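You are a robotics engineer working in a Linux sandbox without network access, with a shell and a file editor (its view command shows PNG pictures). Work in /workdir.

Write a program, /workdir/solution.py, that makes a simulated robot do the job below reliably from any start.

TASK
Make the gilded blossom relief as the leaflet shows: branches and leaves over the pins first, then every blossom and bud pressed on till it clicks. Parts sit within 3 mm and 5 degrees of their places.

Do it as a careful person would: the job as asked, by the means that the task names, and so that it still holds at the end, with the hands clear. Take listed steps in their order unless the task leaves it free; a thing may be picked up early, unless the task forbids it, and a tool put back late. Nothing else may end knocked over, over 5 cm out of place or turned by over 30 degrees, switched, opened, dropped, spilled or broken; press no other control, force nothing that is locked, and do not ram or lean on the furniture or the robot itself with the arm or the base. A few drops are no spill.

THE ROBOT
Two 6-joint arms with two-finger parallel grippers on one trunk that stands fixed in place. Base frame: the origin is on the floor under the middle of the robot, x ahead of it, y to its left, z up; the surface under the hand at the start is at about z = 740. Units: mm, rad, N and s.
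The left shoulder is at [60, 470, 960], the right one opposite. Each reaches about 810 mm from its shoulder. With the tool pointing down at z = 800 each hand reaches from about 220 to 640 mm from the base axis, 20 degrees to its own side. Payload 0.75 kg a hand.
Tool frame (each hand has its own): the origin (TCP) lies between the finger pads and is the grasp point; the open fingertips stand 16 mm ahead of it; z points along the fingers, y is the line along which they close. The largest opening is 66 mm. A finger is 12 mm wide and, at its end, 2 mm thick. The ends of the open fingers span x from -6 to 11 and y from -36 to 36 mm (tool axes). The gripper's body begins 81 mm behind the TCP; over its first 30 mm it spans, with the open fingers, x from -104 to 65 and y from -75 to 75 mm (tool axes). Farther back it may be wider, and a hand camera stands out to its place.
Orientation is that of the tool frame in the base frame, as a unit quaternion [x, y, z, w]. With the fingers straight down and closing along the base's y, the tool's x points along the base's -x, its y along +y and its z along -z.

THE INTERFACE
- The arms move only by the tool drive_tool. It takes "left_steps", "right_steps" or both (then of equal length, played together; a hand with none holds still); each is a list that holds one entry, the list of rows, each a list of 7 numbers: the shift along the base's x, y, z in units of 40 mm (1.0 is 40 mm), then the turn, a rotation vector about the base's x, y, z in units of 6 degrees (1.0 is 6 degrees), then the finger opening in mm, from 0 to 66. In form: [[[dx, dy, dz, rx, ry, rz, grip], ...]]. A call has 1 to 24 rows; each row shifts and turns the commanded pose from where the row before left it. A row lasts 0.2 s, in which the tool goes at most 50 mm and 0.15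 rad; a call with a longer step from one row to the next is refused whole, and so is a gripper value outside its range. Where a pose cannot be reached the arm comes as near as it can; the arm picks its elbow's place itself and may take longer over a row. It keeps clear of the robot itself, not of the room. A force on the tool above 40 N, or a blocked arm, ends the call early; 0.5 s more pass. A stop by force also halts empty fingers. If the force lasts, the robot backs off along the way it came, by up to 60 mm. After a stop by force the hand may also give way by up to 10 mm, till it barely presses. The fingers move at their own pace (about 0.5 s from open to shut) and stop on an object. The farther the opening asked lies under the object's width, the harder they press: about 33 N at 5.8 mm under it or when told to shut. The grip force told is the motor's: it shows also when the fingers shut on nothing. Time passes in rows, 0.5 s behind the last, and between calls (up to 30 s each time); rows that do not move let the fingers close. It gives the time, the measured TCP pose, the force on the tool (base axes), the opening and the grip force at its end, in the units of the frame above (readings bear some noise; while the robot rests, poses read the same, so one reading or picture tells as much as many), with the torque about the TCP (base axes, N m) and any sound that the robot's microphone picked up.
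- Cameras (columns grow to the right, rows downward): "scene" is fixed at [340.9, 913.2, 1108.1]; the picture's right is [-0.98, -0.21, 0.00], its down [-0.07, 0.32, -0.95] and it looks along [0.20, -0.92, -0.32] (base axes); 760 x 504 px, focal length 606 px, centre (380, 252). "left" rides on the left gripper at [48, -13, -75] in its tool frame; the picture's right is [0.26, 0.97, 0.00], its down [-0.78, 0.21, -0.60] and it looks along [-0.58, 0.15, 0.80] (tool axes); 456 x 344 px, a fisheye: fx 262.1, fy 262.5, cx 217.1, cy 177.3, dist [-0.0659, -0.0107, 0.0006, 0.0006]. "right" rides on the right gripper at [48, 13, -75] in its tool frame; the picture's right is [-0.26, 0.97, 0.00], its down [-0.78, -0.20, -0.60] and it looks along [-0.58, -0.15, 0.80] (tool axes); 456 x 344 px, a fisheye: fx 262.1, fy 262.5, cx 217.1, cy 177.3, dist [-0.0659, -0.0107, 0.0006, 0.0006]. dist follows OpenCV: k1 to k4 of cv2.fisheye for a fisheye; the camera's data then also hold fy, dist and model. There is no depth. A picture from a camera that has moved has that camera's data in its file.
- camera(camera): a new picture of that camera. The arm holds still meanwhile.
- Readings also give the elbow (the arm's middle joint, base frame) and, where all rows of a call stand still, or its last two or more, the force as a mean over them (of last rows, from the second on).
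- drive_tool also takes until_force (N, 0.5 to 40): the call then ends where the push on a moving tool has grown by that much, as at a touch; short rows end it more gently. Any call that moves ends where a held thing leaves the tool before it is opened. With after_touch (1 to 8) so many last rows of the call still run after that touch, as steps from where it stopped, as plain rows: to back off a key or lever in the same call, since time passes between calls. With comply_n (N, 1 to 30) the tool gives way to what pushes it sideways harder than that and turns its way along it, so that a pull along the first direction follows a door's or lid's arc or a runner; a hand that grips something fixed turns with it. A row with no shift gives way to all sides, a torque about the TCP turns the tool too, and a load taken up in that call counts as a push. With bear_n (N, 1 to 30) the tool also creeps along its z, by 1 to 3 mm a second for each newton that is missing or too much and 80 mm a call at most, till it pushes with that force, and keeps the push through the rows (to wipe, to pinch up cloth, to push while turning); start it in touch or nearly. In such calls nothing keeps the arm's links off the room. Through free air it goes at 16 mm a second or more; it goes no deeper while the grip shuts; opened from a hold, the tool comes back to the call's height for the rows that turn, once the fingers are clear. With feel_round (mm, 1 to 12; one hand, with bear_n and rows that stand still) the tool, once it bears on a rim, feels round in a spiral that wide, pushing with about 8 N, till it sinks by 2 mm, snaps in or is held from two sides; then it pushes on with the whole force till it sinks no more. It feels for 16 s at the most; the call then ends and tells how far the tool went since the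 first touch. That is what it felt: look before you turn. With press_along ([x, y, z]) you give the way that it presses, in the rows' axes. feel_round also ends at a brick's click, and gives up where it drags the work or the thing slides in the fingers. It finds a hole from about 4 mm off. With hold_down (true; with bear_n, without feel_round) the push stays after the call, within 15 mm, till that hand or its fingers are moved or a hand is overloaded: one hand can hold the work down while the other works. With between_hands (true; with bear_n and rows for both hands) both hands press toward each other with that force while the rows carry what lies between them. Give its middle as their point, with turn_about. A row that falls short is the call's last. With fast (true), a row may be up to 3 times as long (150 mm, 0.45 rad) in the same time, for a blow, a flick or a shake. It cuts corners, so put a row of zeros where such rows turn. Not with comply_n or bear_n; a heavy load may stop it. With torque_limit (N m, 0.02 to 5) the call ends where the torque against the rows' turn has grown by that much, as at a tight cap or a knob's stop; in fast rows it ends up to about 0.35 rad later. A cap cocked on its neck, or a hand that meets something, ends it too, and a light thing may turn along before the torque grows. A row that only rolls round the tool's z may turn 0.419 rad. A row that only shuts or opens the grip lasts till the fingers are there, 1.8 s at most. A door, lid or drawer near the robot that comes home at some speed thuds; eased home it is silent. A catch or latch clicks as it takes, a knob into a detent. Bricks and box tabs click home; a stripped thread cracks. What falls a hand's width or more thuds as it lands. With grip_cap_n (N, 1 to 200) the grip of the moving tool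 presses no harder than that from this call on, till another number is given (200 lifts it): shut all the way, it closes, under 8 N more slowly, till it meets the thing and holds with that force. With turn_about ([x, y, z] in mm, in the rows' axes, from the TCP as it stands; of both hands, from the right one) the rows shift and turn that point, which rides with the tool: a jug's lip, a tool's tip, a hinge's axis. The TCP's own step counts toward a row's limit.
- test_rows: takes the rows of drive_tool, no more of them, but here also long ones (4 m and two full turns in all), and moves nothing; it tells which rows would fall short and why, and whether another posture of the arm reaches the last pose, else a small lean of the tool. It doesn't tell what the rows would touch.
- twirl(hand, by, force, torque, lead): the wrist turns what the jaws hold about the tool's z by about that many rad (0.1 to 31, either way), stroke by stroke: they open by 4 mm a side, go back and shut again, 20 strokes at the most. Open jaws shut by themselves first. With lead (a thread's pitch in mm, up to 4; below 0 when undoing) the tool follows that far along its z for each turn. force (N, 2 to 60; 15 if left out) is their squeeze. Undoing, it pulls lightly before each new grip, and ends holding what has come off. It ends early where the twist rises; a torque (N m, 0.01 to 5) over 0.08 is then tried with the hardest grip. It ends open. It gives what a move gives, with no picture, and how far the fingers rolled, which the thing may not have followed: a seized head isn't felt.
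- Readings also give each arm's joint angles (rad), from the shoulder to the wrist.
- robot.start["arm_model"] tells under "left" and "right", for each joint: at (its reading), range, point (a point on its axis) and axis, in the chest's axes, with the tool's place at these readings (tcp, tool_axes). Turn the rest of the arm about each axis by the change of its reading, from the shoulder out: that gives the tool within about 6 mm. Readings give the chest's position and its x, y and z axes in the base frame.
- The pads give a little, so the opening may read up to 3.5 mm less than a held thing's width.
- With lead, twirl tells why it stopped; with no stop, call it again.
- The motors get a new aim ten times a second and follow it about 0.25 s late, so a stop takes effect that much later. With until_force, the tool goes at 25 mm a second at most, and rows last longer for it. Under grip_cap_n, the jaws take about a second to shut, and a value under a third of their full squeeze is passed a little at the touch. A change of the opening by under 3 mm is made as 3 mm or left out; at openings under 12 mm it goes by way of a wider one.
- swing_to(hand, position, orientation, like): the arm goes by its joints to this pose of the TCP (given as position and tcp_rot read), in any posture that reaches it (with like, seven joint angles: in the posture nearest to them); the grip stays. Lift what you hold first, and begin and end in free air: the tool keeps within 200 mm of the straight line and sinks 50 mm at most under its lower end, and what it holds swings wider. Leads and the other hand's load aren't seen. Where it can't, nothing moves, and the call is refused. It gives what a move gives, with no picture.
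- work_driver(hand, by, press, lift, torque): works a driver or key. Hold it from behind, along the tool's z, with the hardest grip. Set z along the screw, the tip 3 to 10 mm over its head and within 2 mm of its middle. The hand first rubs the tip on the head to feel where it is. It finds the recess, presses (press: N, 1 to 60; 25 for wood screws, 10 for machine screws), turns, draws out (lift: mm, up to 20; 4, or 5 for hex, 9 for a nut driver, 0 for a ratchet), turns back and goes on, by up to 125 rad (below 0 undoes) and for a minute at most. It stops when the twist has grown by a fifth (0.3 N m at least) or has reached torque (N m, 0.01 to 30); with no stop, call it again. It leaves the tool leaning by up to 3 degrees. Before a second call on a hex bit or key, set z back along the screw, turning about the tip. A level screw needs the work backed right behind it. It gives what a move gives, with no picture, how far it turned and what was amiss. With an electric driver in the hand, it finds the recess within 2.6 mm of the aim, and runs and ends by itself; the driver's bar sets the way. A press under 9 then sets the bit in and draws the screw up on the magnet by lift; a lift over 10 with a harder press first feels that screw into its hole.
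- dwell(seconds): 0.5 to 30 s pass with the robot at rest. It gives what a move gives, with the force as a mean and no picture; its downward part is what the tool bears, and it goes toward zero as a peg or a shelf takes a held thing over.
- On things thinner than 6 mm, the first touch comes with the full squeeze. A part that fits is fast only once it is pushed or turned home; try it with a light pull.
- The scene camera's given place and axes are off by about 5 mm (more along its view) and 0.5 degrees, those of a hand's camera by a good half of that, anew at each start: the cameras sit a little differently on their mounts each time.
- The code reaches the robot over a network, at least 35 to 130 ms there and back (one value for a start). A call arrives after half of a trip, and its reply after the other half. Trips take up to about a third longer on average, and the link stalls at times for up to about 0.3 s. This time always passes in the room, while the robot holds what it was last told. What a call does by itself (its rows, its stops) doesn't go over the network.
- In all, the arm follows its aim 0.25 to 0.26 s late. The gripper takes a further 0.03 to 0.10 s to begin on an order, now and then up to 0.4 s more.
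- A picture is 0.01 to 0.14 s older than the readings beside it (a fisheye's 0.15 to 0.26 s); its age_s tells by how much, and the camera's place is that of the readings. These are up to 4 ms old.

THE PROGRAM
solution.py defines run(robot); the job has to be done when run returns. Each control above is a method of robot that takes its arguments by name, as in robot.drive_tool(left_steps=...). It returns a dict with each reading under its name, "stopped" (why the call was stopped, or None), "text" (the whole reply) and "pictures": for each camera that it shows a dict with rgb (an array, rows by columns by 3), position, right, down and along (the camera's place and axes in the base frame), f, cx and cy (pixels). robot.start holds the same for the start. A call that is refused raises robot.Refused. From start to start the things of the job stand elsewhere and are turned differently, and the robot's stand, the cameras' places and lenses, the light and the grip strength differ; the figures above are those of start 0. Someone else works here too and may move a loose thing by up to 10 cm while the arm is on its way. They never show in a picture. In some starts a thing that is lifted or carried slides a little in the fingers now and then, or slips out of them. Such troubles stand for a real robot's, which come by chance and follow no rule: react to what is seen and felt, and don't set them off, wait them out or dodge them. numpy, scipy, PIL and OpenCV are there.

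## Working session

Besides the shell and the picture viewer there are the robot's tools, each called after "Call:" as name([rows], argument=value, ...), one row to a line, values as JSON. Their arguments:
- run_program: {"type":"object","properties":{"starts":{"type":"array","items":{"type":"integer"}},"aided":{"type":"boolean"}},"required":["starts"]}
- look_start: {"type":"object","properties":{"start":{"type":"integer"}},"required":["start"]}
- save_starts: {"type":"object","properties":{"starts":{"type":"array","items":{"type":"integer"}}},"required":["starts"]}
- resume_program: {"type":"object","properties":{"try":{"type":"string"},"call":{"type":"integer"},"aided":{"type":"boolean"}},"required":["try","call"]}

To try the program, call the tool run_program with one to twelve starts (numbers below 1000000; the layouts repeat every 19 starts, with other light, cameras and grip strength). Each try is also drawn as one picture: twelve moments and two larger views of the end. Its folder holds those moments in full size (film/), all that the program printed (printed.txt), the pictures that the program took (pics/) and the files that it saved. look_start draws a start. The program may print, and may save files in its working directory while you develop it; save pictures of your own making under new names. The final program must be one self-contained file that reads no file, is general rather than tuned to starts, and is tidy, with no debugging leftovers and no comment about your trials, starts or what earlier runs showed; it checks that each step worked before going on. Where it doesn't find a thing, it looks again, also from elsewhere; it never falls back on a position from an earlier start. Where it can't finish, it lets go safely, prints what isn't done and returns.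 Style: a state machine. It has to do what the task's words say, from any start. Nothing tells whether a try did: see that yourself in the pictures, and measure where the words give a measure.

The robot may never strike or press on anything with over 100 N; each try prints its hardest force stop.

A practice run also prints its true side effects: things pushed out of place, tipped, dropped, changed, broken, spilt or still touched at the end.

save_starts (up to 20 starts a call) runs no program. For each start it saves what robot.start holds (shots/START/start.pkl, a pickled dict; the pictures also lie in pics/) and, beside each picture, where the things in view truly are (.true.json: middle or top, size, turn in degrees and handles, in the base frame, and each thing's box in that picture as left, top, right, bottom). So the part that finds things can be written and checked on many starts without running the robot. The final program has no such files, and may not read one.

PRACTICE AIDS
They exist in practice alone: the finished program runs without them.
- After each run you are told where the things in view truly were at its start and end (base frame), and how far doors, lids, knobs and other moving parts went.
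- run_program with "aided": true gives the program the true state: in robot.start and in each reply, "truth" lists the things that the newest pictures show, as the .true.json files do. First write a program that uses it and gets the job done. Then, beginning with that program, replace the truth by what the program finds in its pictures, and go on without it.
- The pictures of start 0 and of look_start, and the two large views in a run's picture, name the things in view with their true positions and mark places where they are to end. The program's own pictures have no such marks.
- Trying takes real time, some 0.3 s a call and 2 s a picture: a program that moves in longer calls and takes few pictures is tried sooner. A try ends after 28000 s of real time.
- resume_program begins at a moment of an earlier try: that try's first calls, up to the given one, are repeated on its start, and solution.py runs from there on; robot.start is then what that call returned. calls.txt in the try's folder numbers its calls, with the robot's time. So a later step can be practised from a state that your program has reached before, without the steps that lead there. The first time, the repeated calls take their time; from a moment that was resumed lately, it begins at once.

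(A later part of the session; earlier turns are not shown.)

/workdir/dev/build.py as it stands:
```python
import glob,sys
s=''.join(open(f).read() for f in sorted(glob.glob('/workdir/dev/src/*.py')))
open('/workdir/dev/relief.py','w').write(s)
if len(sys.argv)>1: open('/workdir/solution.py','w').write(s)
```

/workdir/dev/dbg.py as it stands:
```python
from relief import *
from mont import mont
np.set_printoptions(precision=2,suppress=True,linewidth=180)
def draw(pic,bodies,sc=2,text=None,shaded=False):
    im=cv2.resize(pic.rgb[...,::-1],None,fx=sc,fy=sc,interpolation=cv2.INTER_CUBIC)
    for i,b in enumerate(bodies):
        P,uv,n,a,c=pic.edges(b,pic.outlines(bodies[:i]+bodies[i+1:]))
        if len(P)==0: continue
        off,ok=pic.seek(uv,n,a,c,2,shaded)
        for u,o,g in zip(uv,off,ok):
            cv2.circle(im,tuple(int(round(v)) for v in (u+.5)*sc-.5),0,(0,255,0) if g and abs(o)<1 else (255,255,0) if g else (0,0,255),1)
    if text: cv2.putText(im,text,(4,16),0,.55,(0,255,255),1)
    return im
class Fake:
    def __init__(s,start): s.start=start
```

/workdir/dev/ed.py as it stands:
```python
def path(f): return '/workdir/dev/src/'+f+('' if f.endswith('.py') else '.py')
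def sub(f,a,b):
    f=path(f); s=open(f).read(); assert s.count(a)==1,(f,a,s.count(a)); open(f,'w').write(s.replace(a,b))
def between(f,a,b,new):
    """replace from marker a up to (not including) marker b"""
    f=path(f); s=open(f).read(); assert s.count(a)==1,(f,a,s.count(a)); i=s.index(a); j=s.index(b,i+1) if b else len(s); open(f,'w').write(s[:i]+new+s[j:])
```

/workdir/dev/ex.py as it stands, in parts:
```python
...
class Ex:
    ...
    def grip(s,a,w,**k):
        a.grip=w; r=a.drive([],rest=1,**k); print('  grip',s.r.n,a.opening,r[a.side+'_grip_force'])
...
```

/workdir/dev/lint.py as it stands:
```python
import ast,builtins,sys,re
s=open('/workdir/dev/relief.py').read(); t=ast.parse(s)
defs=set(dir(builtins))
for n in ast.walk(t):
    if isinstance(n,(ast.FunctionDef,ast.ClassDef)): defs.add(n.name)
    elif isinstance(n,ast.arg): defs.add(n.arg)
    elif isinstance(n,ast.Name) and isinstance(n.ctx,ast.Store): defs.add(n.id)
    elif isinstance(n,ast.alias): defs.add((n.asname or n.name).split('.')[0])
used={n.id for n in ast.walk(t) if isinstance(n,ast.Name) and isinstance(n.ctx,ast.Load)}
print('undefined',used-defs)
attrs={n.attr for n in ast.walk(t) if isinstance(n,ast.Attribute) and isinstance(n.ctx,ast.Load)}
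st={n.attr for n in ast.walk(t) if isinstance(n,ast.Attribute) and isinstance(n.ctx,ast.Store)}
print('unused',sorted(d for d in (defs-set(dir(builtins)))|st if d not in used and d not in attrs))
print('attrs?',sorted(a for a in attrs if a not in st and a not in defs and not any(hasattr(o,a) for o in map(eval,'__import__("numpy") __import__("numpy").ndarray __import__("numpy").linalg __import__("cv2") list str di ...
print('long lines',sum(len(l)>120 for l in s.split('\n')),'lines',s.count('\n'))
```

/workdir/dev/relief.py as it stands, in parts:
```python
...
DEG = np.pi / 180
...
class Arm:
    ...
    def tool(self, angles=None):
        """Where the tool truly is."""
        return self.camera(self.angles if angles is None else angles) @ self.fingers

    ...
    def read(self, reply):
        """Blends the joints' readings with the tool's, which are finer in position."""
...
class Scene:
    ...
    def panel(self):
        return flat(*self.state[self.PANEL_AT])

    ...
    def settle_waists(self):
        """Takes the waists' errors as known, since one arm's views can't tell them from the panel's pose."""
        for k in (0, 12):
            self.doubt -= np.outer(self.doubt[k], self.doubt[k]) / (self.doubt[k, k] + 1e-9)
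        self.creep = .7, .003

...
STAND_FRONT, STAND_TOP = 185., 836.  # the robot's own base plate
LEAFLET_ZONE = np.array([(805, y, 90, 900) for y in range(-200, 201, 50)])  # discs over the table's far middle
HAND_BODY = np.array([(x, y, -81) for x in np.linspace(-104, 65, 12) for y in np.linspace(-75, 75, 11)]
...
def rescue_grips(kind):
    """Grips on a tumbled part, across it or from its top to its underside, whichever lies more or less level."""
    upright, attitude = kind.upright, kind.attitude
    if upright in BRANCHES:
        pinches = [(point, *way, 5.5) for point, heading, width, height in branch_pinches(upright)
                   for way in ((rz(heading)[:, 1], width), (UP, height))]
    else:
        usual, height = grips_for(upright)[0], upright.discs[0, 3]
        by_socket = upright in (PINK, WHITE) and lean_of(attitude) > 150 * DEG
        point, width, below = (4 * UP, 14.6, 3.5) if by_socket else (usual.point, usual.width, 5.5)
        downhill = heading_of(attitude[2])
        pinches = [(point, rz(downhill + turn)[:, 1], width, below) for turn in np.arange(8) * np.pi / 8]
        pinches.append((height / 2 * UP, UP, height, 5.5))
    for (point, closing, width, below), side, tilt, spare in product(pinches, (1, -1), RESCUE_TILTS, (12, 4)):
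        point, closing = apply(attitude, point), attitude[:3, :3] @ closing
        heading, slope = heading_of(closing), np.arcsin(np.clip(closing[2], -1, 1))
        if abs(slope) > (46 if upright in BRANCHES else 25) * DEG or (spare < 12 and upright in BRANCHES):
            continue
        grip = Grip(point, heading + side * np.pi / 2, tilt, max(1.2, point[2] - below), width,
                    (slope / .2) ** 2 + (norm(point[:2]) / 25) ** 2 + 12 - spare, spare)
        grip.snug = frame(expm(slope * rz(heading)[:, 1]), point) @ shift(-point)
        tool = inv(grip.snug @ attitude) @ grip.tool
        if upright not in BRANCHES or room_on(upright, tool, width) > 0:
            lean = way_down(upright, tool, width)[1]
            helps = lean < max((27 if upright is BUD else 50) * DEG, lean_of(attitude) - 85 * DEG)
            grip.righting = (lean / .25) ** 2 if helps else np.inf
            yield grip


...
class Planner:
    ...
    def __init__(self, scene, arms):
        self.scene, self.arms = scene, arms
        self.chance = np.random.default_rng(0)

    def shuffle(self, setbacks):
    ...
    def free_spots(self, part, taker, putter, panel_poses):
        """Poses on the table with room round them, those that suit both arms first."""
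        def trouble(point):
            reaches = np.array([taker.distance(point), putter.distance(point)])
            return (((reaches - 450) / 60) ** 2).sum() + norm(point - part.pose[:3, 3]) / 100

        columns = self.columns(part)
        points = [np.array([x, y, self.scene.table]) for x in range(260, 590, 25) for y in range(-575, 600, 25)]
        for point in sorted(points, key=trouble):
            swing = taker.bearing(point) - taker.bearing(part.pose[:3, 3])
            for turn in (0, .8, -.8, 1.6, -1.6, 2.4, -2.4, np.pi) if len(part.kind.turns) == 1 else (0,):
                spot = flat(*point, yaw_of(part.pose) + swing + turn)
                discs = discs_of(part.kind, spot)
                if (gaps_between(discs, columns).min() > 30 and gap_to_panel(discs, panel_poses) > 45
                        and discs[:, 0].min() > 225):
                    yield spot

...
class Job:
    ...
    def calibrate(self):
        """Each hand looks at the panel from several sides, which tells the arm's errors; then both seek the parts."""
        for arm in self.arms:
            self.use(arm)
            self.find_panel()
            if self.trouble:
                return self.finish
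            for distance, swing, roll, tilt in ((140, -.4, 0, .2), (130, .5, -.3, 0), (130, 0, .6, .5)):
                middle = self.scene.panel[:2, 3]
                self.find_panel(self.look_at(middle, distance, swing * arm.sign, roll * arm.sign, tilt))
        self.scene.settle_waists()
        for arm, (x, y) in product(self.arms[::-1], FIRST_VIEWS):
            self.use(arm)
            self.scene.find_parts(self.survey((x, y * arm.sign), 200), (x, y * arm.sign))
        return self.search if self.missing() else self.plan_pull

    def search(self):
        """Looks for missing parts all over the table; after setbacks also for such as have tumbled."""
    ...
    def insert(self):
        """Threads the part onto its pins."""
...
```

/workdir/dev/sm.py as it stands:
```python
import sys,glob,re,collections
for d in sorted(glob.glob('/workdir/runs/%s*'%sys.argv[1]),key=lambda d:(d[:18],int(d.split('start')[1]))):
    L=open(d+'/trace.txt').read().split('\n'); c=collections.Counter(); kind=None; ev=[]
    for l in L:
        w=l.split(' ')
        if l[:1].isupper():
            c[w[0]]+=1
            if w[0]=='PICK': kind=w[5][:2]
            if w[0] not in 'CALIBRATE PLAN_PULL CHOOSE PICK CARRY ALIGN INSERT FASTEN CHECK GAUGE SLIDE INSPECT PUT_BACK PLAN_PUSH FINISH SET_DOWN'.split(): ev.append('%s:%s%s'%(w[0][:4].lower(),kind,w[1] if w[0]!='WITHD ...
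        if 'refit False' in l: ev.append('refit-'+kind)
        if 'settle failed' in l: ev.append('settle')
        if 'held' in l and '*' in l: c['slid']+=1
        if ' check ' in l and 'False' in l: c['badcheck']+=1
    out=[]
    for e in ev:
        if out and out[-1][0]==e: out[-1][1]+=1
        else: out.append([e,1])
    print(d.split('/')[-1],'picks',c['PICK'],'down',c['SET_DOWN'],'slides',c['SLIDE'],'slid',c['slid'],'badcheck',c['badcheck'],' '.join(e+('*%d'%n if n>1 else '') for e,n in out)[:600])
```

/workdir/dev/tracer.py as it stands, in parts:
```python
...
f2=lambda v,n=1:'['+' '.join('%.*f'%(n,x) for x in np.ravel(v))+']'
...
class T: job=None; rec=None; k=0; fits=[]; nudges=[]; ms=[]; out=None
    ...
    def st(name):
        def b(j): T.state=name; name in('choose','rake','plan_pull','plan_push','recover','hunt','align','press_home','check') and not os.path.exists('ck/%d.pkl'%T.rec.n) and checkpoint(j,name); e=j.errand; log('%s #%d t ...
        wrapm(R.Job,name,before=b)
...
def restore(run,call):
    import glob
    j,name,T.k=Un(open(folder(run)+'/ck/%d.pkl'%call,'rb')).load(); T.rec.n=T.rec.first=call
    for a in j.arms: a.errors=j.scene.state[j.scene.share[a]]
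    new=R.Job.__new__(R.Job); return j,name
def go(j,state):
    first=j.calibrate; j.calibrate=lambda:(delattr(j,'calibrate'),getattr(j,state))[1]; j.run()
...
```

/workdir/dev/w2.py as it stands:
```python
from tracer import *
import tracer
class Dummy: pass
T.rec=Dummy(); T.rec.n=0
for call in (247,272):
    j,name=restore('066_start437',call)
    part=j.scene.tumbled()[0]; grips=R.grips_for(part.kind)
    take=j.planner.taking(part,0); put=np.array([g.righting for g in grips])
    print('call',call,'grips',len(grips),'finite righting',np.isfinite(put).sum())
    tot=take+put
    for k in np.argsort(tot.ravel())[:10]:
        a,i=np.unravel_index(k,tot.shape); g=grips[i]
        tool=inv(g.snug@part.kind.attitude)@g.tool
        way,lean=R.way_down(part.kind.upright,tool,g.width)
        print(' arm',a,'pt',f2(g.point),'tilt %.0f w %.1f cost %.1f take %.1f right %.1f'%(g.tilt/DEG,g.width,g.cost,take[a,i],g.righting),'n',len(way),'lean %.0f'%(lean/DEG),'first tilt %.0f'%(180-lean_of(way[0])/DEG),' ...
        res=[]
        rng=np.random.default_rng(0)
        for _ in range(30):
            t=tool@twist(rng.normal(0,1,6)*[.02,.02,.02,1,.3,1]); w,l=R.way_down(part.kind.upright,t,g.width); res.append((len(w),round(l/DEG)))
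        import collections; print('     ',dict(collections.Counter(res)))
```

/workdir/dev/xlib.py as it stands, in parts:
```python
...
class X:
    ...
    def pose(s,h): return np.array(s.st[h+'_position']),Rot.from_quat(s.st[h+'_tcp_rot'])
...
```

```bash
cd /workdir/dev && python3 - <<'EOF'
import glob,re,collections
C=collections.defaultdict(list)
for d in sorted(glob.glob('../runs/0[45-6]*/trace.txt')):
    s=open(d).read(); m=re.search(r'panel True \S+ \S+ \[(\S+) (\S+)',s)
    if not m: continue
    y0=float(m[2])
    for k,x,y in re.findall(r'PICK .*? (?:left|right) (?:tumbled )?(\w+) .*-> \[(\S+) (\S+)\]',s): C[k].append(round(float(y)-y0))
    for x,y in re.findall(r'landing \[(\S+) (\S+)',s): C['landing'].append(round(float(y)-y0))
for k,v in C.items(): v=sorted(v); print(k,len(v),v[:8],v[len(v)//2],v[-14:])
EOF
grep -n "class Scene" -A75 src/e_scene.py; grep -n "def find_panel" -A32 src/e_scene.py
```

```text
white 60 [-595, -582, -520, -497, -495, -495, -495, -495] -340 [-258, -17, 130, 132, 132, 132, 136, 157, 157, 255, 255, 255, 256, 260]
leaf 52 [128, 130, 132, 132, 132, 136, 144, 155] 205 [276, 280, 287, 326, 330, 331, 337, 355, 356, 357, 357, 357, 369, 373]
pink 50 [-597, -595, -568, -565, -565, -565, -565, -564] -443 [-294, -293, -293, -293, -293, -293, -293, -293, -289, -282, -272, -270, 182, 182]
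landing 13 [-519, -414, -414, -364, -364, -345, -318, -318] -318 [-519, -414, -414, -364, -364, -345, -318, -318, 203, 226, 226, 581, 581]
thick 7 [255, 255, 256, 256, 260, 280, 292] 256 [255, 255, 256, 256, 260, 280, 292]
long 8 [380, 380, 381, 381, 381, 385, 405, 456] 381 [380, 380, 381, 381, 381, 385, 405, 456]
bent 2 [157, 256] 256 [157, 256]
65:class Scene:
66-    """A Kalman filter over both arms' errors and the panel's pose, and a list of the loose parts."""
67-
68-    PANEL_AT = slice(24, 28)
69-    ARM_DOUBT = np.r_[[.012] * 3, [.045] * 3, [.007] * 3, [2.5] * 3]
70-    ARM_NOISE = np.r_[[.0007] * 3, [.0015] * 3, [.0005] * 3, [.15] * 3]
71-
72-    def __init__(self, arms):
73-        self.state = np.r_[np.zeros(24), 520, 0, 740, 0]
74-        self.doubt = spread(self.ARM_DOUBT, self.ARM_DOUBT, 1, 1, 1.5, .01)
75-        self.share = {arm: slice(12 * n, 12 * n + 12) for n, arm in enumerate(arms)}
76-        for arm in arms:
77-            arm.errors = self.state[self.share[arm]]
78-        self.panel_known, self.creep, self.parts = False, (0, 0), []
79-        self.places = [Place(kind, *kind.middle, FACE) for kind in BRANCHES]
80-        self.places += [Place(LEAF, u, v, FACE) for u, v in LEAF_PINS]
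81-        self.places += [Place(kind, u, v, SHOULDER) for kind, pins in
82-                        ((BUD, LEAF_PINS), (PINK, PINK_PINS), (WHITE, WHITE_PINS)) for u, v in pins]
83-
84-    @property
85-    def panel(self):
86-        return flat(*self.state[self.PANEL_AT])
87-
88-    @property
89-    def table(self):
90-        return self.state[26]
91-
92-    def relief(self, without=None):
93-        """The panel with what lies on it, as solids in the panel's axes."""
94-        return PANEL.solids + [solid for place in self.places if place.filled is not None and place is not without
95-                               for solid in moved(place.kind.solids, place.filled)]
96-
97-    def loosen_panel(self, distance, angle, pose=None):
98-        """Allows for the panel having moved, to a given pose if that is known."""
99-        self.doubt[self.PANEL_AT, self.PANEL_AT] += spread(distance, distance, 0, angle)
100-        if pose is not None:
101-            self.state[[24, 25, 27]] = pose[0, 3], pose[1, 3], yaw_of(pose)
102-
103-    def view(self, arm, picture):
104-        """Blots the fingers out of a new picture; the first pictures also tell where they are."""
105-        if arm.opening > 60 and len(arm.finger_fits) < 7:
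106-            arm.find_fingers(picture)
107-        picture.hide((finger_solids(arm.opening), arm.fingers), 3)
108-        return View(arm, picture)
109-
110-    def forecast(self, view, body):
111-        """A body's pose in the camera's axes, how it hangs on the state, and the doubt about it."""
112-        def seen(state):
113-            return inv(view.arm.camera(view.angles, state[self.share[view.arm]])) @ body(state)
114-
115-        pose, slopes = seen(self.state), np.zeros((6, 28))
116-        for k in np.r_[self.share[view.arm], self.PANEL_AT]:
117-            slopes[:, k] = untwist(inv(pose) @ seen(self.state + 1e-5 * np.eye(28)[k])) / 1e-5
118-        noise = slopes[:, self.share[view.arm]] * self.ARM_NOISE
119-        return pose, slopes, slopes @ self.doubt @ slopes.T + noise @ noise.T
120-
121-    def settle_waists(self):
122-        """Takes the waists' errors as known, since one arm's views can't tell them from the panel's pose."""
123-        for k in (0, 12):
124-            self.doubt -= np.outer(self.doubt[k], self.doubt[k]) / (self.doubt[k, k] + 1e-9)
125-        self.creep = .7, .003
126-
127-    def find_panel(self, view, others=(), anywhere=True):
128-        """Fits the panel to a view, where it was or else anywhere, and learns from that."""
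129-        self.loosen_panel(*self.creep)
130-        solids = self.relief()
131-        match = self.fit_panel(view, self.panel, solids, others) if self.panel_known else Match(None, None)
132-        if match.score < .75 and anywhere:
133-            found = view.picture.candidates(PANEL, view.camera, self.table, (450, 0), 280, 2)
134-            poses = [pose @ turn for _, pose in found for turn in PANEL.turns]
135-            if self.panel_known:
136-                poses.append(self.panel)
137-            best = max((self.fit_panel(view, pose, solids, others, 50) for pose in poses),
138-                       key=lambda rival: rival.merit, default=match)
139-            if best.merit > max(1.3 * match.merit, 45) and best.score > .55:
140-                match, self.panel_known = best, True
127:    def find_panel(self, view, others=(), anywhere=True):
128-        """Fits the panel to a view, where it was or else anywhere, and learns from that."""
129-        self.loosen_panel(*self.creep)
130-        solids = self.relief()
131-        match = self.fit_panel(view, self.panel, solids, others) if self.panel_known else Match(None, None)
132-        if match.score < .75 and anywhere:
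133-            found = view.picture.candidates(PANEL, view.camera, self.table, (450, 0), 280, 2)
134-            poses = [pose @ turn for _, pose in found for turn in PANEL.turns]
135-            if self.panel_known:
136-                poses.append(self.panel)
137-            best = max((self.fit_panel(view, pose, solids, others, 50) for pose in poses),
138-                       key=lambda rival: rival.merit, default=match)
139-            if best.merit > max(1.3 * match.merit, 45) and best.score > .55:
140-                match, self.panel_known = best, True
141-                self.loosen_panel(50, .5, view.camera @ match.pose)
142-        if match.score < .5 or match.agreeing < 30:
143-            return False
144-        before = self.state.copy()
145-        for _ in range(2):
146-            guess, slopes, doubt = self.forecast(view, lambda state: flat(*state[self.PANEL_AT]))
147-            gain = self.doubt @ slopes.T @ np.linalg.inv(doubt)
148-            self.state[:] = before + gain @ (untwist(inv(guess) @ match.pose) + slopes @ (self.state - before))
149-        self.doubt -= gain @ (doubt - match.covariance) @ gain.T
150-        self.doubt = (self.doubt + self.doubt.T) / 2
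151-        view.panel = view.camera @ match.pose
152-        return True
153-
154-    def fit_panel(self, view, pose, solids, others, slack=0):
155-        """Fits the panel near a pose; the slack is in mm, on top of the filter's doubt."""
156-        offset = inv(self.panel) @ pose
157-        guess, _, doubt = self.forecast(view, lambda state: flat(*state[self.PANEL_AT]) @ offset)
158-        doubt += spread(0, 0, slack / 100, slack, slack, 0)
159-        pixels = 3 * view.picture.focal[0] * np.sqrt(np.trace(doubt[3:, 3:]) + 1e4 * doubt[2, 2]) / norm(guess[:3, 3])
```

```bash
cd /workdir/dev && python3 - <<'EOF'
from ed import *
sub('f_plan', """LEAFLET_ZONE =""", """HALF_TABLE = 500  # how far parts may be put to either side of the table's middle, well clear of its edges
LEAFLET_ZONE =""")
sub('f_plan', """        self.chance = np.random.default_rng(0)
""", """        self.middle = 0.  # the y of the table's middle, which is about where the panel lies at first
        self.chance = np.random.default_rng(0)
""")
sub('f_plan', "for y in range(-575, 600, 25)]", "for y in range(-500, 525, 25)]")
sub('f_plan', "and discs[:, 0].min() > 225):", "and discs[:, 0].min() > 225 and abs(discs[:, 1] - self.middle).max() < HALF_TABLE):")
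sub('f_plan', """            grip.righting = (lean / .25) ** 2 if helps else np.inf
""", """            square = tool[2, 2] > .95  # on the underside, which leaves open to which side the part would be tipped
            grip.righting = (lean / .25) ** 2 if helps and not square else np.inf
""")
sub('g_job', """        self.scene.settle_waists()
""", """        self.scene.settle_waists()
        self.planner.middle = self.scene.panel[1, 3]
""")
EOF
python3 build.py && python3 lint.py
cat > w3.py <<'EOF'
"""replans, with the bounded spots, the errands that used far spots"""
from tracer import *
import glob,re
class Dummy: pass
T.rec=Dummy(); T.rec.n=0
n=0
for d in sorted(glob.glob('../runs/0[56]*/trace.txt'))[::-1]:
    s=open(d).read(); m=re.search(r'panel True \S+ \S+ \[(\S+) (\S+)',s)
    if not m: continue
    y0=float(m[2]); run=d.split('/')[2]
    for call,k,x,y in re.findall(r'PICK #(\d+) .*? (?:left|right) (?:tumbled )?(\w+) .*-> \[(\S+) (\S+)\]',s):
        if abs(float(y)-y0)<440 or not os.path.exists('../runs/%s/ck/%s.pkl'%(run,call)): continue
        j,name=restore(run,int(call)); j.planner.middle=y0
        if not hasattr(j,'pushed'): j.pushed=False
        t=time.process_time(); st=getattr(j,name)
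        while st.__name__ in('plan_pull','choose'): st=st()
        e=j.errand
        print(run,call,k,(x,y),'mid',y0,'=>',st.__name__,e and (e.arm.side,e.kind.name,f2(e.part.pose[:2,3],0),'tilt %.0f'%(e.grip.tilt/DEG),str(e.place) if e.spot is None else f2(e.spot[:2,3],0)),'%.0fs'%(time.process_time()-t),flush=True); n+=1
    if n>28: break
EOF
python3 w3.py; python3 w2.py | grep -v "^  *{" | head -24
```

```text
undefined set()
unused ['_', '__str__']
attrs? ['Refused', 'as_matrix', 'as_rotvec', 'default_rng', 'drive_tool', 'from_matrix', 'from_quat', 'uniform']
long lines 0 lines 2292
066_start444 79 pink ('510', '-475') mid 45.4 => pick ('right', 'pink blossom', '[510 -142]', 'tilt 10', '[535 -450]') 0s
066_start444 105 pink ('510', '-550') mid 45.4 => pick ('right', 'pink blossom', '[384 -144]', 'tilt 0', '[560 -400]') 0s
066_start437 158 long ('510', '400') mid -56.4 => pick ('left', 'long branch', '[614 222]', 'tilt 18', '[535 375]') 0s
056_start421 51 white ('510', '-500') mid -4.6 => pick ('right', 'white blossom', '[342 -87]', 'tilt 0', '[510 -500]') 0s
056_start420 77 white ('510', '-475') mid 14.9 => pick ('right', 'white blossom', '[449 -190]', 'tilt 0', '[510 -475]') 0s
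056_start420 102 pink ('510', '-550') mid 14.9 => pick ('right', 'pink blossom', '[510 -206]', 'tilt 0', '[560 -400]') 0s
050_start404 51 white ('510', '-450') mid 42.9 => pick ('right', 'white blossom', '[322 -79]', 'tilt 0', '[510 -450]') 0s
050_start404 104 pink ('460', '-400') mid 42.9 => pick ('right', 'pink blossom', '[475 -180]', 'tilt 0', '[460 -400]') 0s
call 247 grips 155 finite righting 107
 arm 1 pt [29.0 -35.3 5.1] tilt 25 w 13.2 cost 5.5 take 7.6 right 0.0 n 8 lean 0 first tilt 74 part lean 81
 arm 1 pt [29.0 -35.3 5.1] tilt 25 w 13.2 cost 5.5 take 8.1 right 0.0 n 8 lean 0 first tilt 74 part lean 81
 arm 1 pt [32.2 -39.1 5.1] tilt 25 w 13.1 cost 6.2 take 12.1 right 0.0 n 8 lean 0 first tilt 74 part lean 81
 arm 1 pt [35.4 -42.8 5.1] tilt 25 w 13.1 cost 7.1 take 17.6 right 0.0 n 8 lean 0 first tilt 74 part lean 81
 arm 1 pt [32.2 -39.1 5.1] tilt 44 w 13.1 cost 10.7 take 22.1 right 0.0 n 8 lean 0 first tilt 76 part lean 60
 arm 1 pt [15.9 -16.5 5.0] tilt 44 w 13.6 cost 7.4 take 12.3 right 17.5 n 1 lean 60 first tilt 76 part lean 60
 arm 1 pt [12.8 -11.3 5.0] tilt 38 w 13.7 cost 5.4 take 9.8 right 21.2 n 1 lean 66 first tilt 76 part lean 66
 arm 1 pt [12.8 -11.3 5.0] tilt 44 w 13.7 cost 7.0 take 14.2 right 17.5 n 1 lean 60 first tilt 76 part lean 60
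 arm 1 pt [15.9 -16.5 5.0] tilt 25 w 13.6 cost 3.0 take 5.1 right 32.0 n 1 lean 81 first tilt 74 part lean 81
 arm 1 pt [15.9 -16.5 5.0] tilt 25 w 13.6 cost 3.0 take 5.2 right 32.0 n 1 lean 81 first tilt 74 part lean 81
call 272 grips 155 finite righting 107
 arm 1 pt [9.2 -6.9 4.9] tilt 38 w 13.8 cost 5.1 take 7.3 right 23.2 n 1 lean 69 first tilt 73 part lean 69
 arm 1 pt [11.8 -12.3 4.9] tilt 38 w 13.7 cost 5.4 take 7.5 right 23.2 n 1 lean 69 first tilt 73 part lean 69
 arm 1 pt [9.2 -6.9 4.9] tilt 44 w 13.8 cost 6.8 take 11.8 right 19.3 n 1 lean 63 first tilt 73 part lean 63
 arm 1 pt [14.4 -17.8 4.9] tilt 38 w 13.6 cost 5.7 take 8.2 right 23.2 n 1 lean 69 first tilt 73 part lean 69
 arm 1 pt [11.8 -12.3 4.9] tilt 44 w 13.7 cost 7.0 take 12.1 right 19.3 n 1 lean 63 first tilt 73 part lean 63
 arm 1 pt [6.6 -1.4 4.9] tilt 38 w 14.0 cost 5.0 take 8.5 right 23.2 n 1 lean 69 first tilt 73 part lean 69
 arm 1 pt [14.4 -17.8 4.9] tilt 44 w 13.6 cost 7.4 take 12.5 right 19.3 n 1 lean 63 first tilt 73 part lean 63
 arm 1 pt [6.6 -1.4 4.9] tilt 44 w 14.0 cost 6.6 take 12.0 right 21.2 n 1 lean 66 first tilt 70 part lean 66
 arm 1 pt [9.2 -6.9 4.9] tilt 25 w 13.8 cost 2.3 take 4.3 right 32.0 n 1 lean 81 first tilt 74 part lean 81
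 arm 1 pt [11.8 -12.3 4.9] tilt 25 w 13.7 cost 2.6 take 4.5 right 32.0 n 1 lean 81 first tilt 74 part lean 81
```

```bash
cd /workdir/dev; cat > ../solution.py <<'EOF'
import sys; sys.path.insert(0,'/workdir/dev')
import tracer
def run(robot):
    def setup(j): j.planner.middle=-73; tracer.go(j,'plan_pull')
    tracer.run(robot,setup=setup,resume=('066_start437',272))
EOF
```

```text
(no output)
```

Call:
resume_program(try="066_start437", call=272)

```text
start 437: the program ran to its end; ended at 1817 s after 1127 calls; force stops 0; side effects: none; picture: runs/067_start437/film.png
truly, at the start (base frame, mm): gilded panel middle [536.0, -75.0, 758.0], turned -91.0 degrees; thick branch middle [387.0, 198.0, 744.0], turned -126.0 degrees; long branch middle [606.0, 191.0, 744.0], turned -132.0 degrees; forked branch middle [356.0, 370.0, 744.0], turned -98.0 degrees; bent branch middle [528.0, 211.0, 744.0], turned -83.0 degrees; leaf rosette middle [620.0, 125.0, 744.0], turned -111.0 degrees; leaf rosette middle [696.0, 197.0, 744.0], turned -66.0 degrees; leaf rosette middle [710.0, 306.0, 744.0], turned 0.0 degrees; white blossom middle [366.0, -298.0, 747.0], turned -85.0 degrees; white blossom middle [505.0, -373.0, 747.0], turned -57.0 degrees; white blossom middle [579.0, -425.0, 747.0], turned -44.0 degrees; white blossom middle [502.0, -548.0, 747.0], turned -11.0 degrees; white blossom middle [736.0, -284.0, 747.0], turned 12.0 degrees; pink blossom middle [442.0, -322.0, 747.0], turned 53.0 degrees; pink blossom middle [395.0, -411.0, 747.0], turned 94.0 degrees; pink blossom middle [614.0, -294.0, 747.0], turned 122.0 degrees
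truly, at the end (base frame, mm): gilded panel middle [531.0, -67.0, 758.0], turned -93.0 degrees; thick branch middle [475.0, 17.0, 764.0], turned -93.0 degrees; long branch middle [567.0, -132.0, 764.0], turned -93.0 degrees; forked branch middle [561.0, 9.0, 764.0], turned -93.0 degrees; bent branch middle [486.0, -125.0, 764.0], turned -93.0 degrees; leaf rosette middle [446.0, -23.0, 764.0], turned -92.0 degrees; leaf rosette middle [527.0, -152.0, 764.0], turned -153.0 degrees; leaf rosette middle [592.0, -50.0, 764.0], turned -34.0 degrees; white blossom middle [475.0, -89.0, 776.0], turned -21.0 degrees; white blossom middle [499.0, -20.0, 776.0], turned -21.0 degrees; white blossom middle [467.0, 42.0, 776.0], turned 52.0 degrees; white blossom middle [577.0, -144.0, 776.0], turned 123.0 degrees; white blossom middle [590.0, 5.0, 776.0], turned 51.0 degrees; pink blossom middle [538.0, -87.0, 776.0], turned 123.0 degrees; pink blossom middle [476.0, -154.0, 776.0], turned -165.0 degrees; pink blossom middle [531.0, 22.0, 776.0], turned 122.0 degrees
The relief is made.
calls 1399 views 224 clock 1816.8 cpu 59 wall 1375
```

```bash
cd /workdir/dev && cp solution_065.py ../solution.py; python3 sm.py 067; sed -n 1,30p ../runs/067_start437/trace.txt | cut -c1-200; grep -n "stopped\|thud" ../runs/067_start437/trace.txt | cut -c1-160; grep -A14 "PICK.* bud " ../runs/067_start437/trace.txt | grep "P7\|P8\|^[A-Z]" | cut -c1-200
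```

```text
067_start437 picks 25 down 4 slides 3 slid 10 badcheck 6 hunt:tu#294 hunt:th#331 with:le with:wh refit-bu hunt:bu#1224 pres:bu#1285
PLAN_PULL #272 t485 sb4
PICK #272 t485 sb4 right tumbled thick branch [340 -58 760] tilt 0 -> [460 -475] lean 179 w 14 cost 0.5
  v53 refit True 0.85 250 [0.1 -0.0 -0.2 1.3 0.3 -0.2]
  v54 refit True 0.81 308 [0.0 0.8 -0.1 0.1 -0.1 0.2]
    shut 12.2
SET_DOWN #281 t494 sb4
    landing [460 -475 740] n 1 tilt 2 lean 0 [0.03 -0.80 1.64 -0.05 0.73 -0.31]
  v55 held 0.96 316 w12.2 [-0.9 0.4 0.5 -0.1 -0.1 -0.1]
    landing [460 -475 740] n 1 tilt 1 lean 0 [0.03 -0.80 1.62 -0.04 0.75 -0.31]
    F[1 0 2] F[-5 1 4]
HUNT #294 t513 sb5
  v56 panel False 0.00 0 [358.6 -24.2 740.2 -86.9]  
  v56 fallen1 thick branch: 0.83 178 [457 -479 14] lean 169 | 0.78 165 [457 -481 17] lean 148
  v57 panel False 0.00 0 [358.6 -24.2 740.2 -86.9]  
  v58 panel False 0.00 0 [358.6 -24.2 740.2 -86.9]  
  v58 fallen2 thick branch: 0.80 458 [459 -475 8] lean 179 | 0.61 344 [459 -474 8] lean 145
  ADDED tumbled thick branch [459 -475 743] lean 179 floor 0.0 
PLAN_PULL #305 t536 sb5
PICK #305 t536 sb5 right thick branch [459 -475 740] tilt 25 -> upright lean 179 w 13 cost 6.2
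  v59 refit True 0.83 166 [0.2 -0.5 -0.1 -0.6 -0.6 -0.2]
  v60 refit True 0.85 212 [-0.7 1.8 -0.0 -0.5 0.9 -0.1]
    shut 11.5
SET_DOWN #314 t552 sb5
    landing [360 -500 740] n 8 tilt 75 lean 81 [-0.41 -0.80 1.77 0.74 1.74 -2.78]
  v61 held 0.88 206 w11.5 [-6.0 -1.0 -0.0 0.4 -0.2 1.5]
    landing [435 -500 740] n 8 tilt 75 lean 78 [0.11 -0.54 1.21 -0.61 2.07 2.39]
    F[2 -0 1] F[-7 -2 4]
HUNT #331 t591 sb6
  v62 panel False 0.00 0 [358.6 -24.2 740.2 -86.9]  
  v62 fallen1 thick branch: 0.96 197 [444 -511 2] lean 7 | 0.79 166 [445 -512 2] lean 28
PICK #1137 t1493 sb0 right bud [451 -417 740] tilt 0 -> bud at (-40, -87)
CARRY #1146 t1505 sb0
ALIGN #1148 t1509 sb0
GAUGE #1154 t1513 sb0
INSERT #1160 t1520 sb0
FASTEN #1168 t1528 sb0
PICK #1179 t1538 sb0 right bud [535 -495 740] tilt 0 -> bud at (85, 0)
CARRY #1188 t1550 sb0
ALIGN #1190 t1554 sb0
GAUGE #1197 t1559 sb0
INSERT #1203 t1566 sb0
FASTEN #1210 t1573 sb0
PICK #1221 t1583 sb0 right bud [590 -340 740] tilt 18 -> bud at (-20, 60)
HUNT #1224 t1586 sb1
PLAN_PULL #1234 t1605 sb1
CHOOSE #1234 t1605 sb1
PICK #1234 t1605 sb1 right bud [667 -335 740] tilt 25 -> bud at (-20, 60)
CARRY #1243 t1617 sb1
ALIGN #1245 t1622 sb1
CARRY #1247 t1623 sb2
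ALIGN #1248 t1625 sb2
GAUGE #1254 t1629 sb2
```

```bash
cd /workdir/dev && awk '/^PICK.* bud /{f=1} f' ../runs/067_start437/trace.txt | grep "P7\|P8\|PRESS_HOME\| check " | head -12 | sed 's/.*\(P7.*\)/\1/' | cut -c1-200; python3 build.py x && python3 lint.py && cp ../solution.py solution_068.py && rm -rf src_068 && cp -r src src_068 && diff solution_065.py solution_068.py
```

```text
P7[0.0 0.1 30.5][1 3 11] P12[-0.3 0.4 29.3][2 6 16]!
  v187 check bud at (-40, -87) True 0.87 74 [1.1 0.6 -0.0 -0.0 -0.0 -0.1]
P7[0.0 0.0 30.5][-1 -1 7] P12[-0.0 -0.0 29.8][-2 -2 15]!
  v193 check bud at (85, 0) True 0.76 68 [0.3 -0.7 -0.0 0.2 0.2 -0.6]
P7[-0.9 -0.3 30.4][2 5 6] P12[-1.1 -0.2 30.3][5 9 9]
  v204 check bud at (-20, 60) True 0.80 74 [0.7 0.1 -0.0 0.2 0.1 0.9]
PRESS_HOME #1285 t1660 sb2
    P8[-7 -8 12]!
  v206 check bud at (-20, 60) True 0.92 79 [1.7 0.4 -0.0 -0.1 0.5 -1.2]
  v207 check leaf rosette at (-40, -87) False 0.00 0 [0.0 -0.0 0.2 -0.0 0.0 -0.0]
  v207 check pink blossom at (90, -50) False 0.00 0 [-0.0 -0.0 -0.2 0.0 0.0 -0.0]
  v207 check white blossom at (25, -55) False 0.00 0 [0.0 -0.0 -0.2 0.0 0.0 0.0]
undefined set()
unused ['_', '__str__']
attrs? ['Refused', 'as_matrix', 'as_rotvec', 'default_rng', 'drive_tool', 'from_matrix', 'from_quat', 'uniform']
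long lines 0 lines 2292
1101a1102
> HALF_TABLE = 500  # how far parts may be put to either side of the table's middle, well clear of its edges
1215c1216,1217
<             grip.righting = (lean / .25) ** 2 if helps else np.inf
---
>             square = tool[2, 2] > .95  # on the underside, which leaves open to which side the part would be tipped
>             grip.righting = (lean / .25) ** 2 if helps and not square else np.inf
1304a1307
>         self.middle = 0.  # the y of the table's middle, which is about where the panel lies at first
1491c1494
<         points = [np.array([x, y, self.scene.table]) for x in range(260, 590, 25) for y in range(-575, 600, 25)]
---
>         points = [np.array([x, y, self.scene.table]) for x in range(260, 590, 25) for y in range(-500, 525, 25)]
1498c1501
<                         and discs[:, 0].min() > 225):
---
>                         and discs[:, 0].min() > 225 and abs(discs[:, 1] - self.middle).max() < HALF_TABLE):
1864a1868
>         self.planner.middle = self.scene.panel[1, 3]
2121c2125,2126
<             self.press_till_click((7, 12, 17, 22, 27), self.hold.pose[:3, 3])
---
>             forces = (7, 12) if kind is BUD else (7, 12, 17, 22, 27)  # a round bud soon slides in the fingers
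>             self.press_till_click(forces, self.hold.pose[:3, 3])
2153c2158
<         """Presses a blossom that hasn't clicked in the fingers with the shut fingertips."""
---
>         """Presses a blossom or bud that hasn't clicked in the fingers with the shut fingertips."""
```

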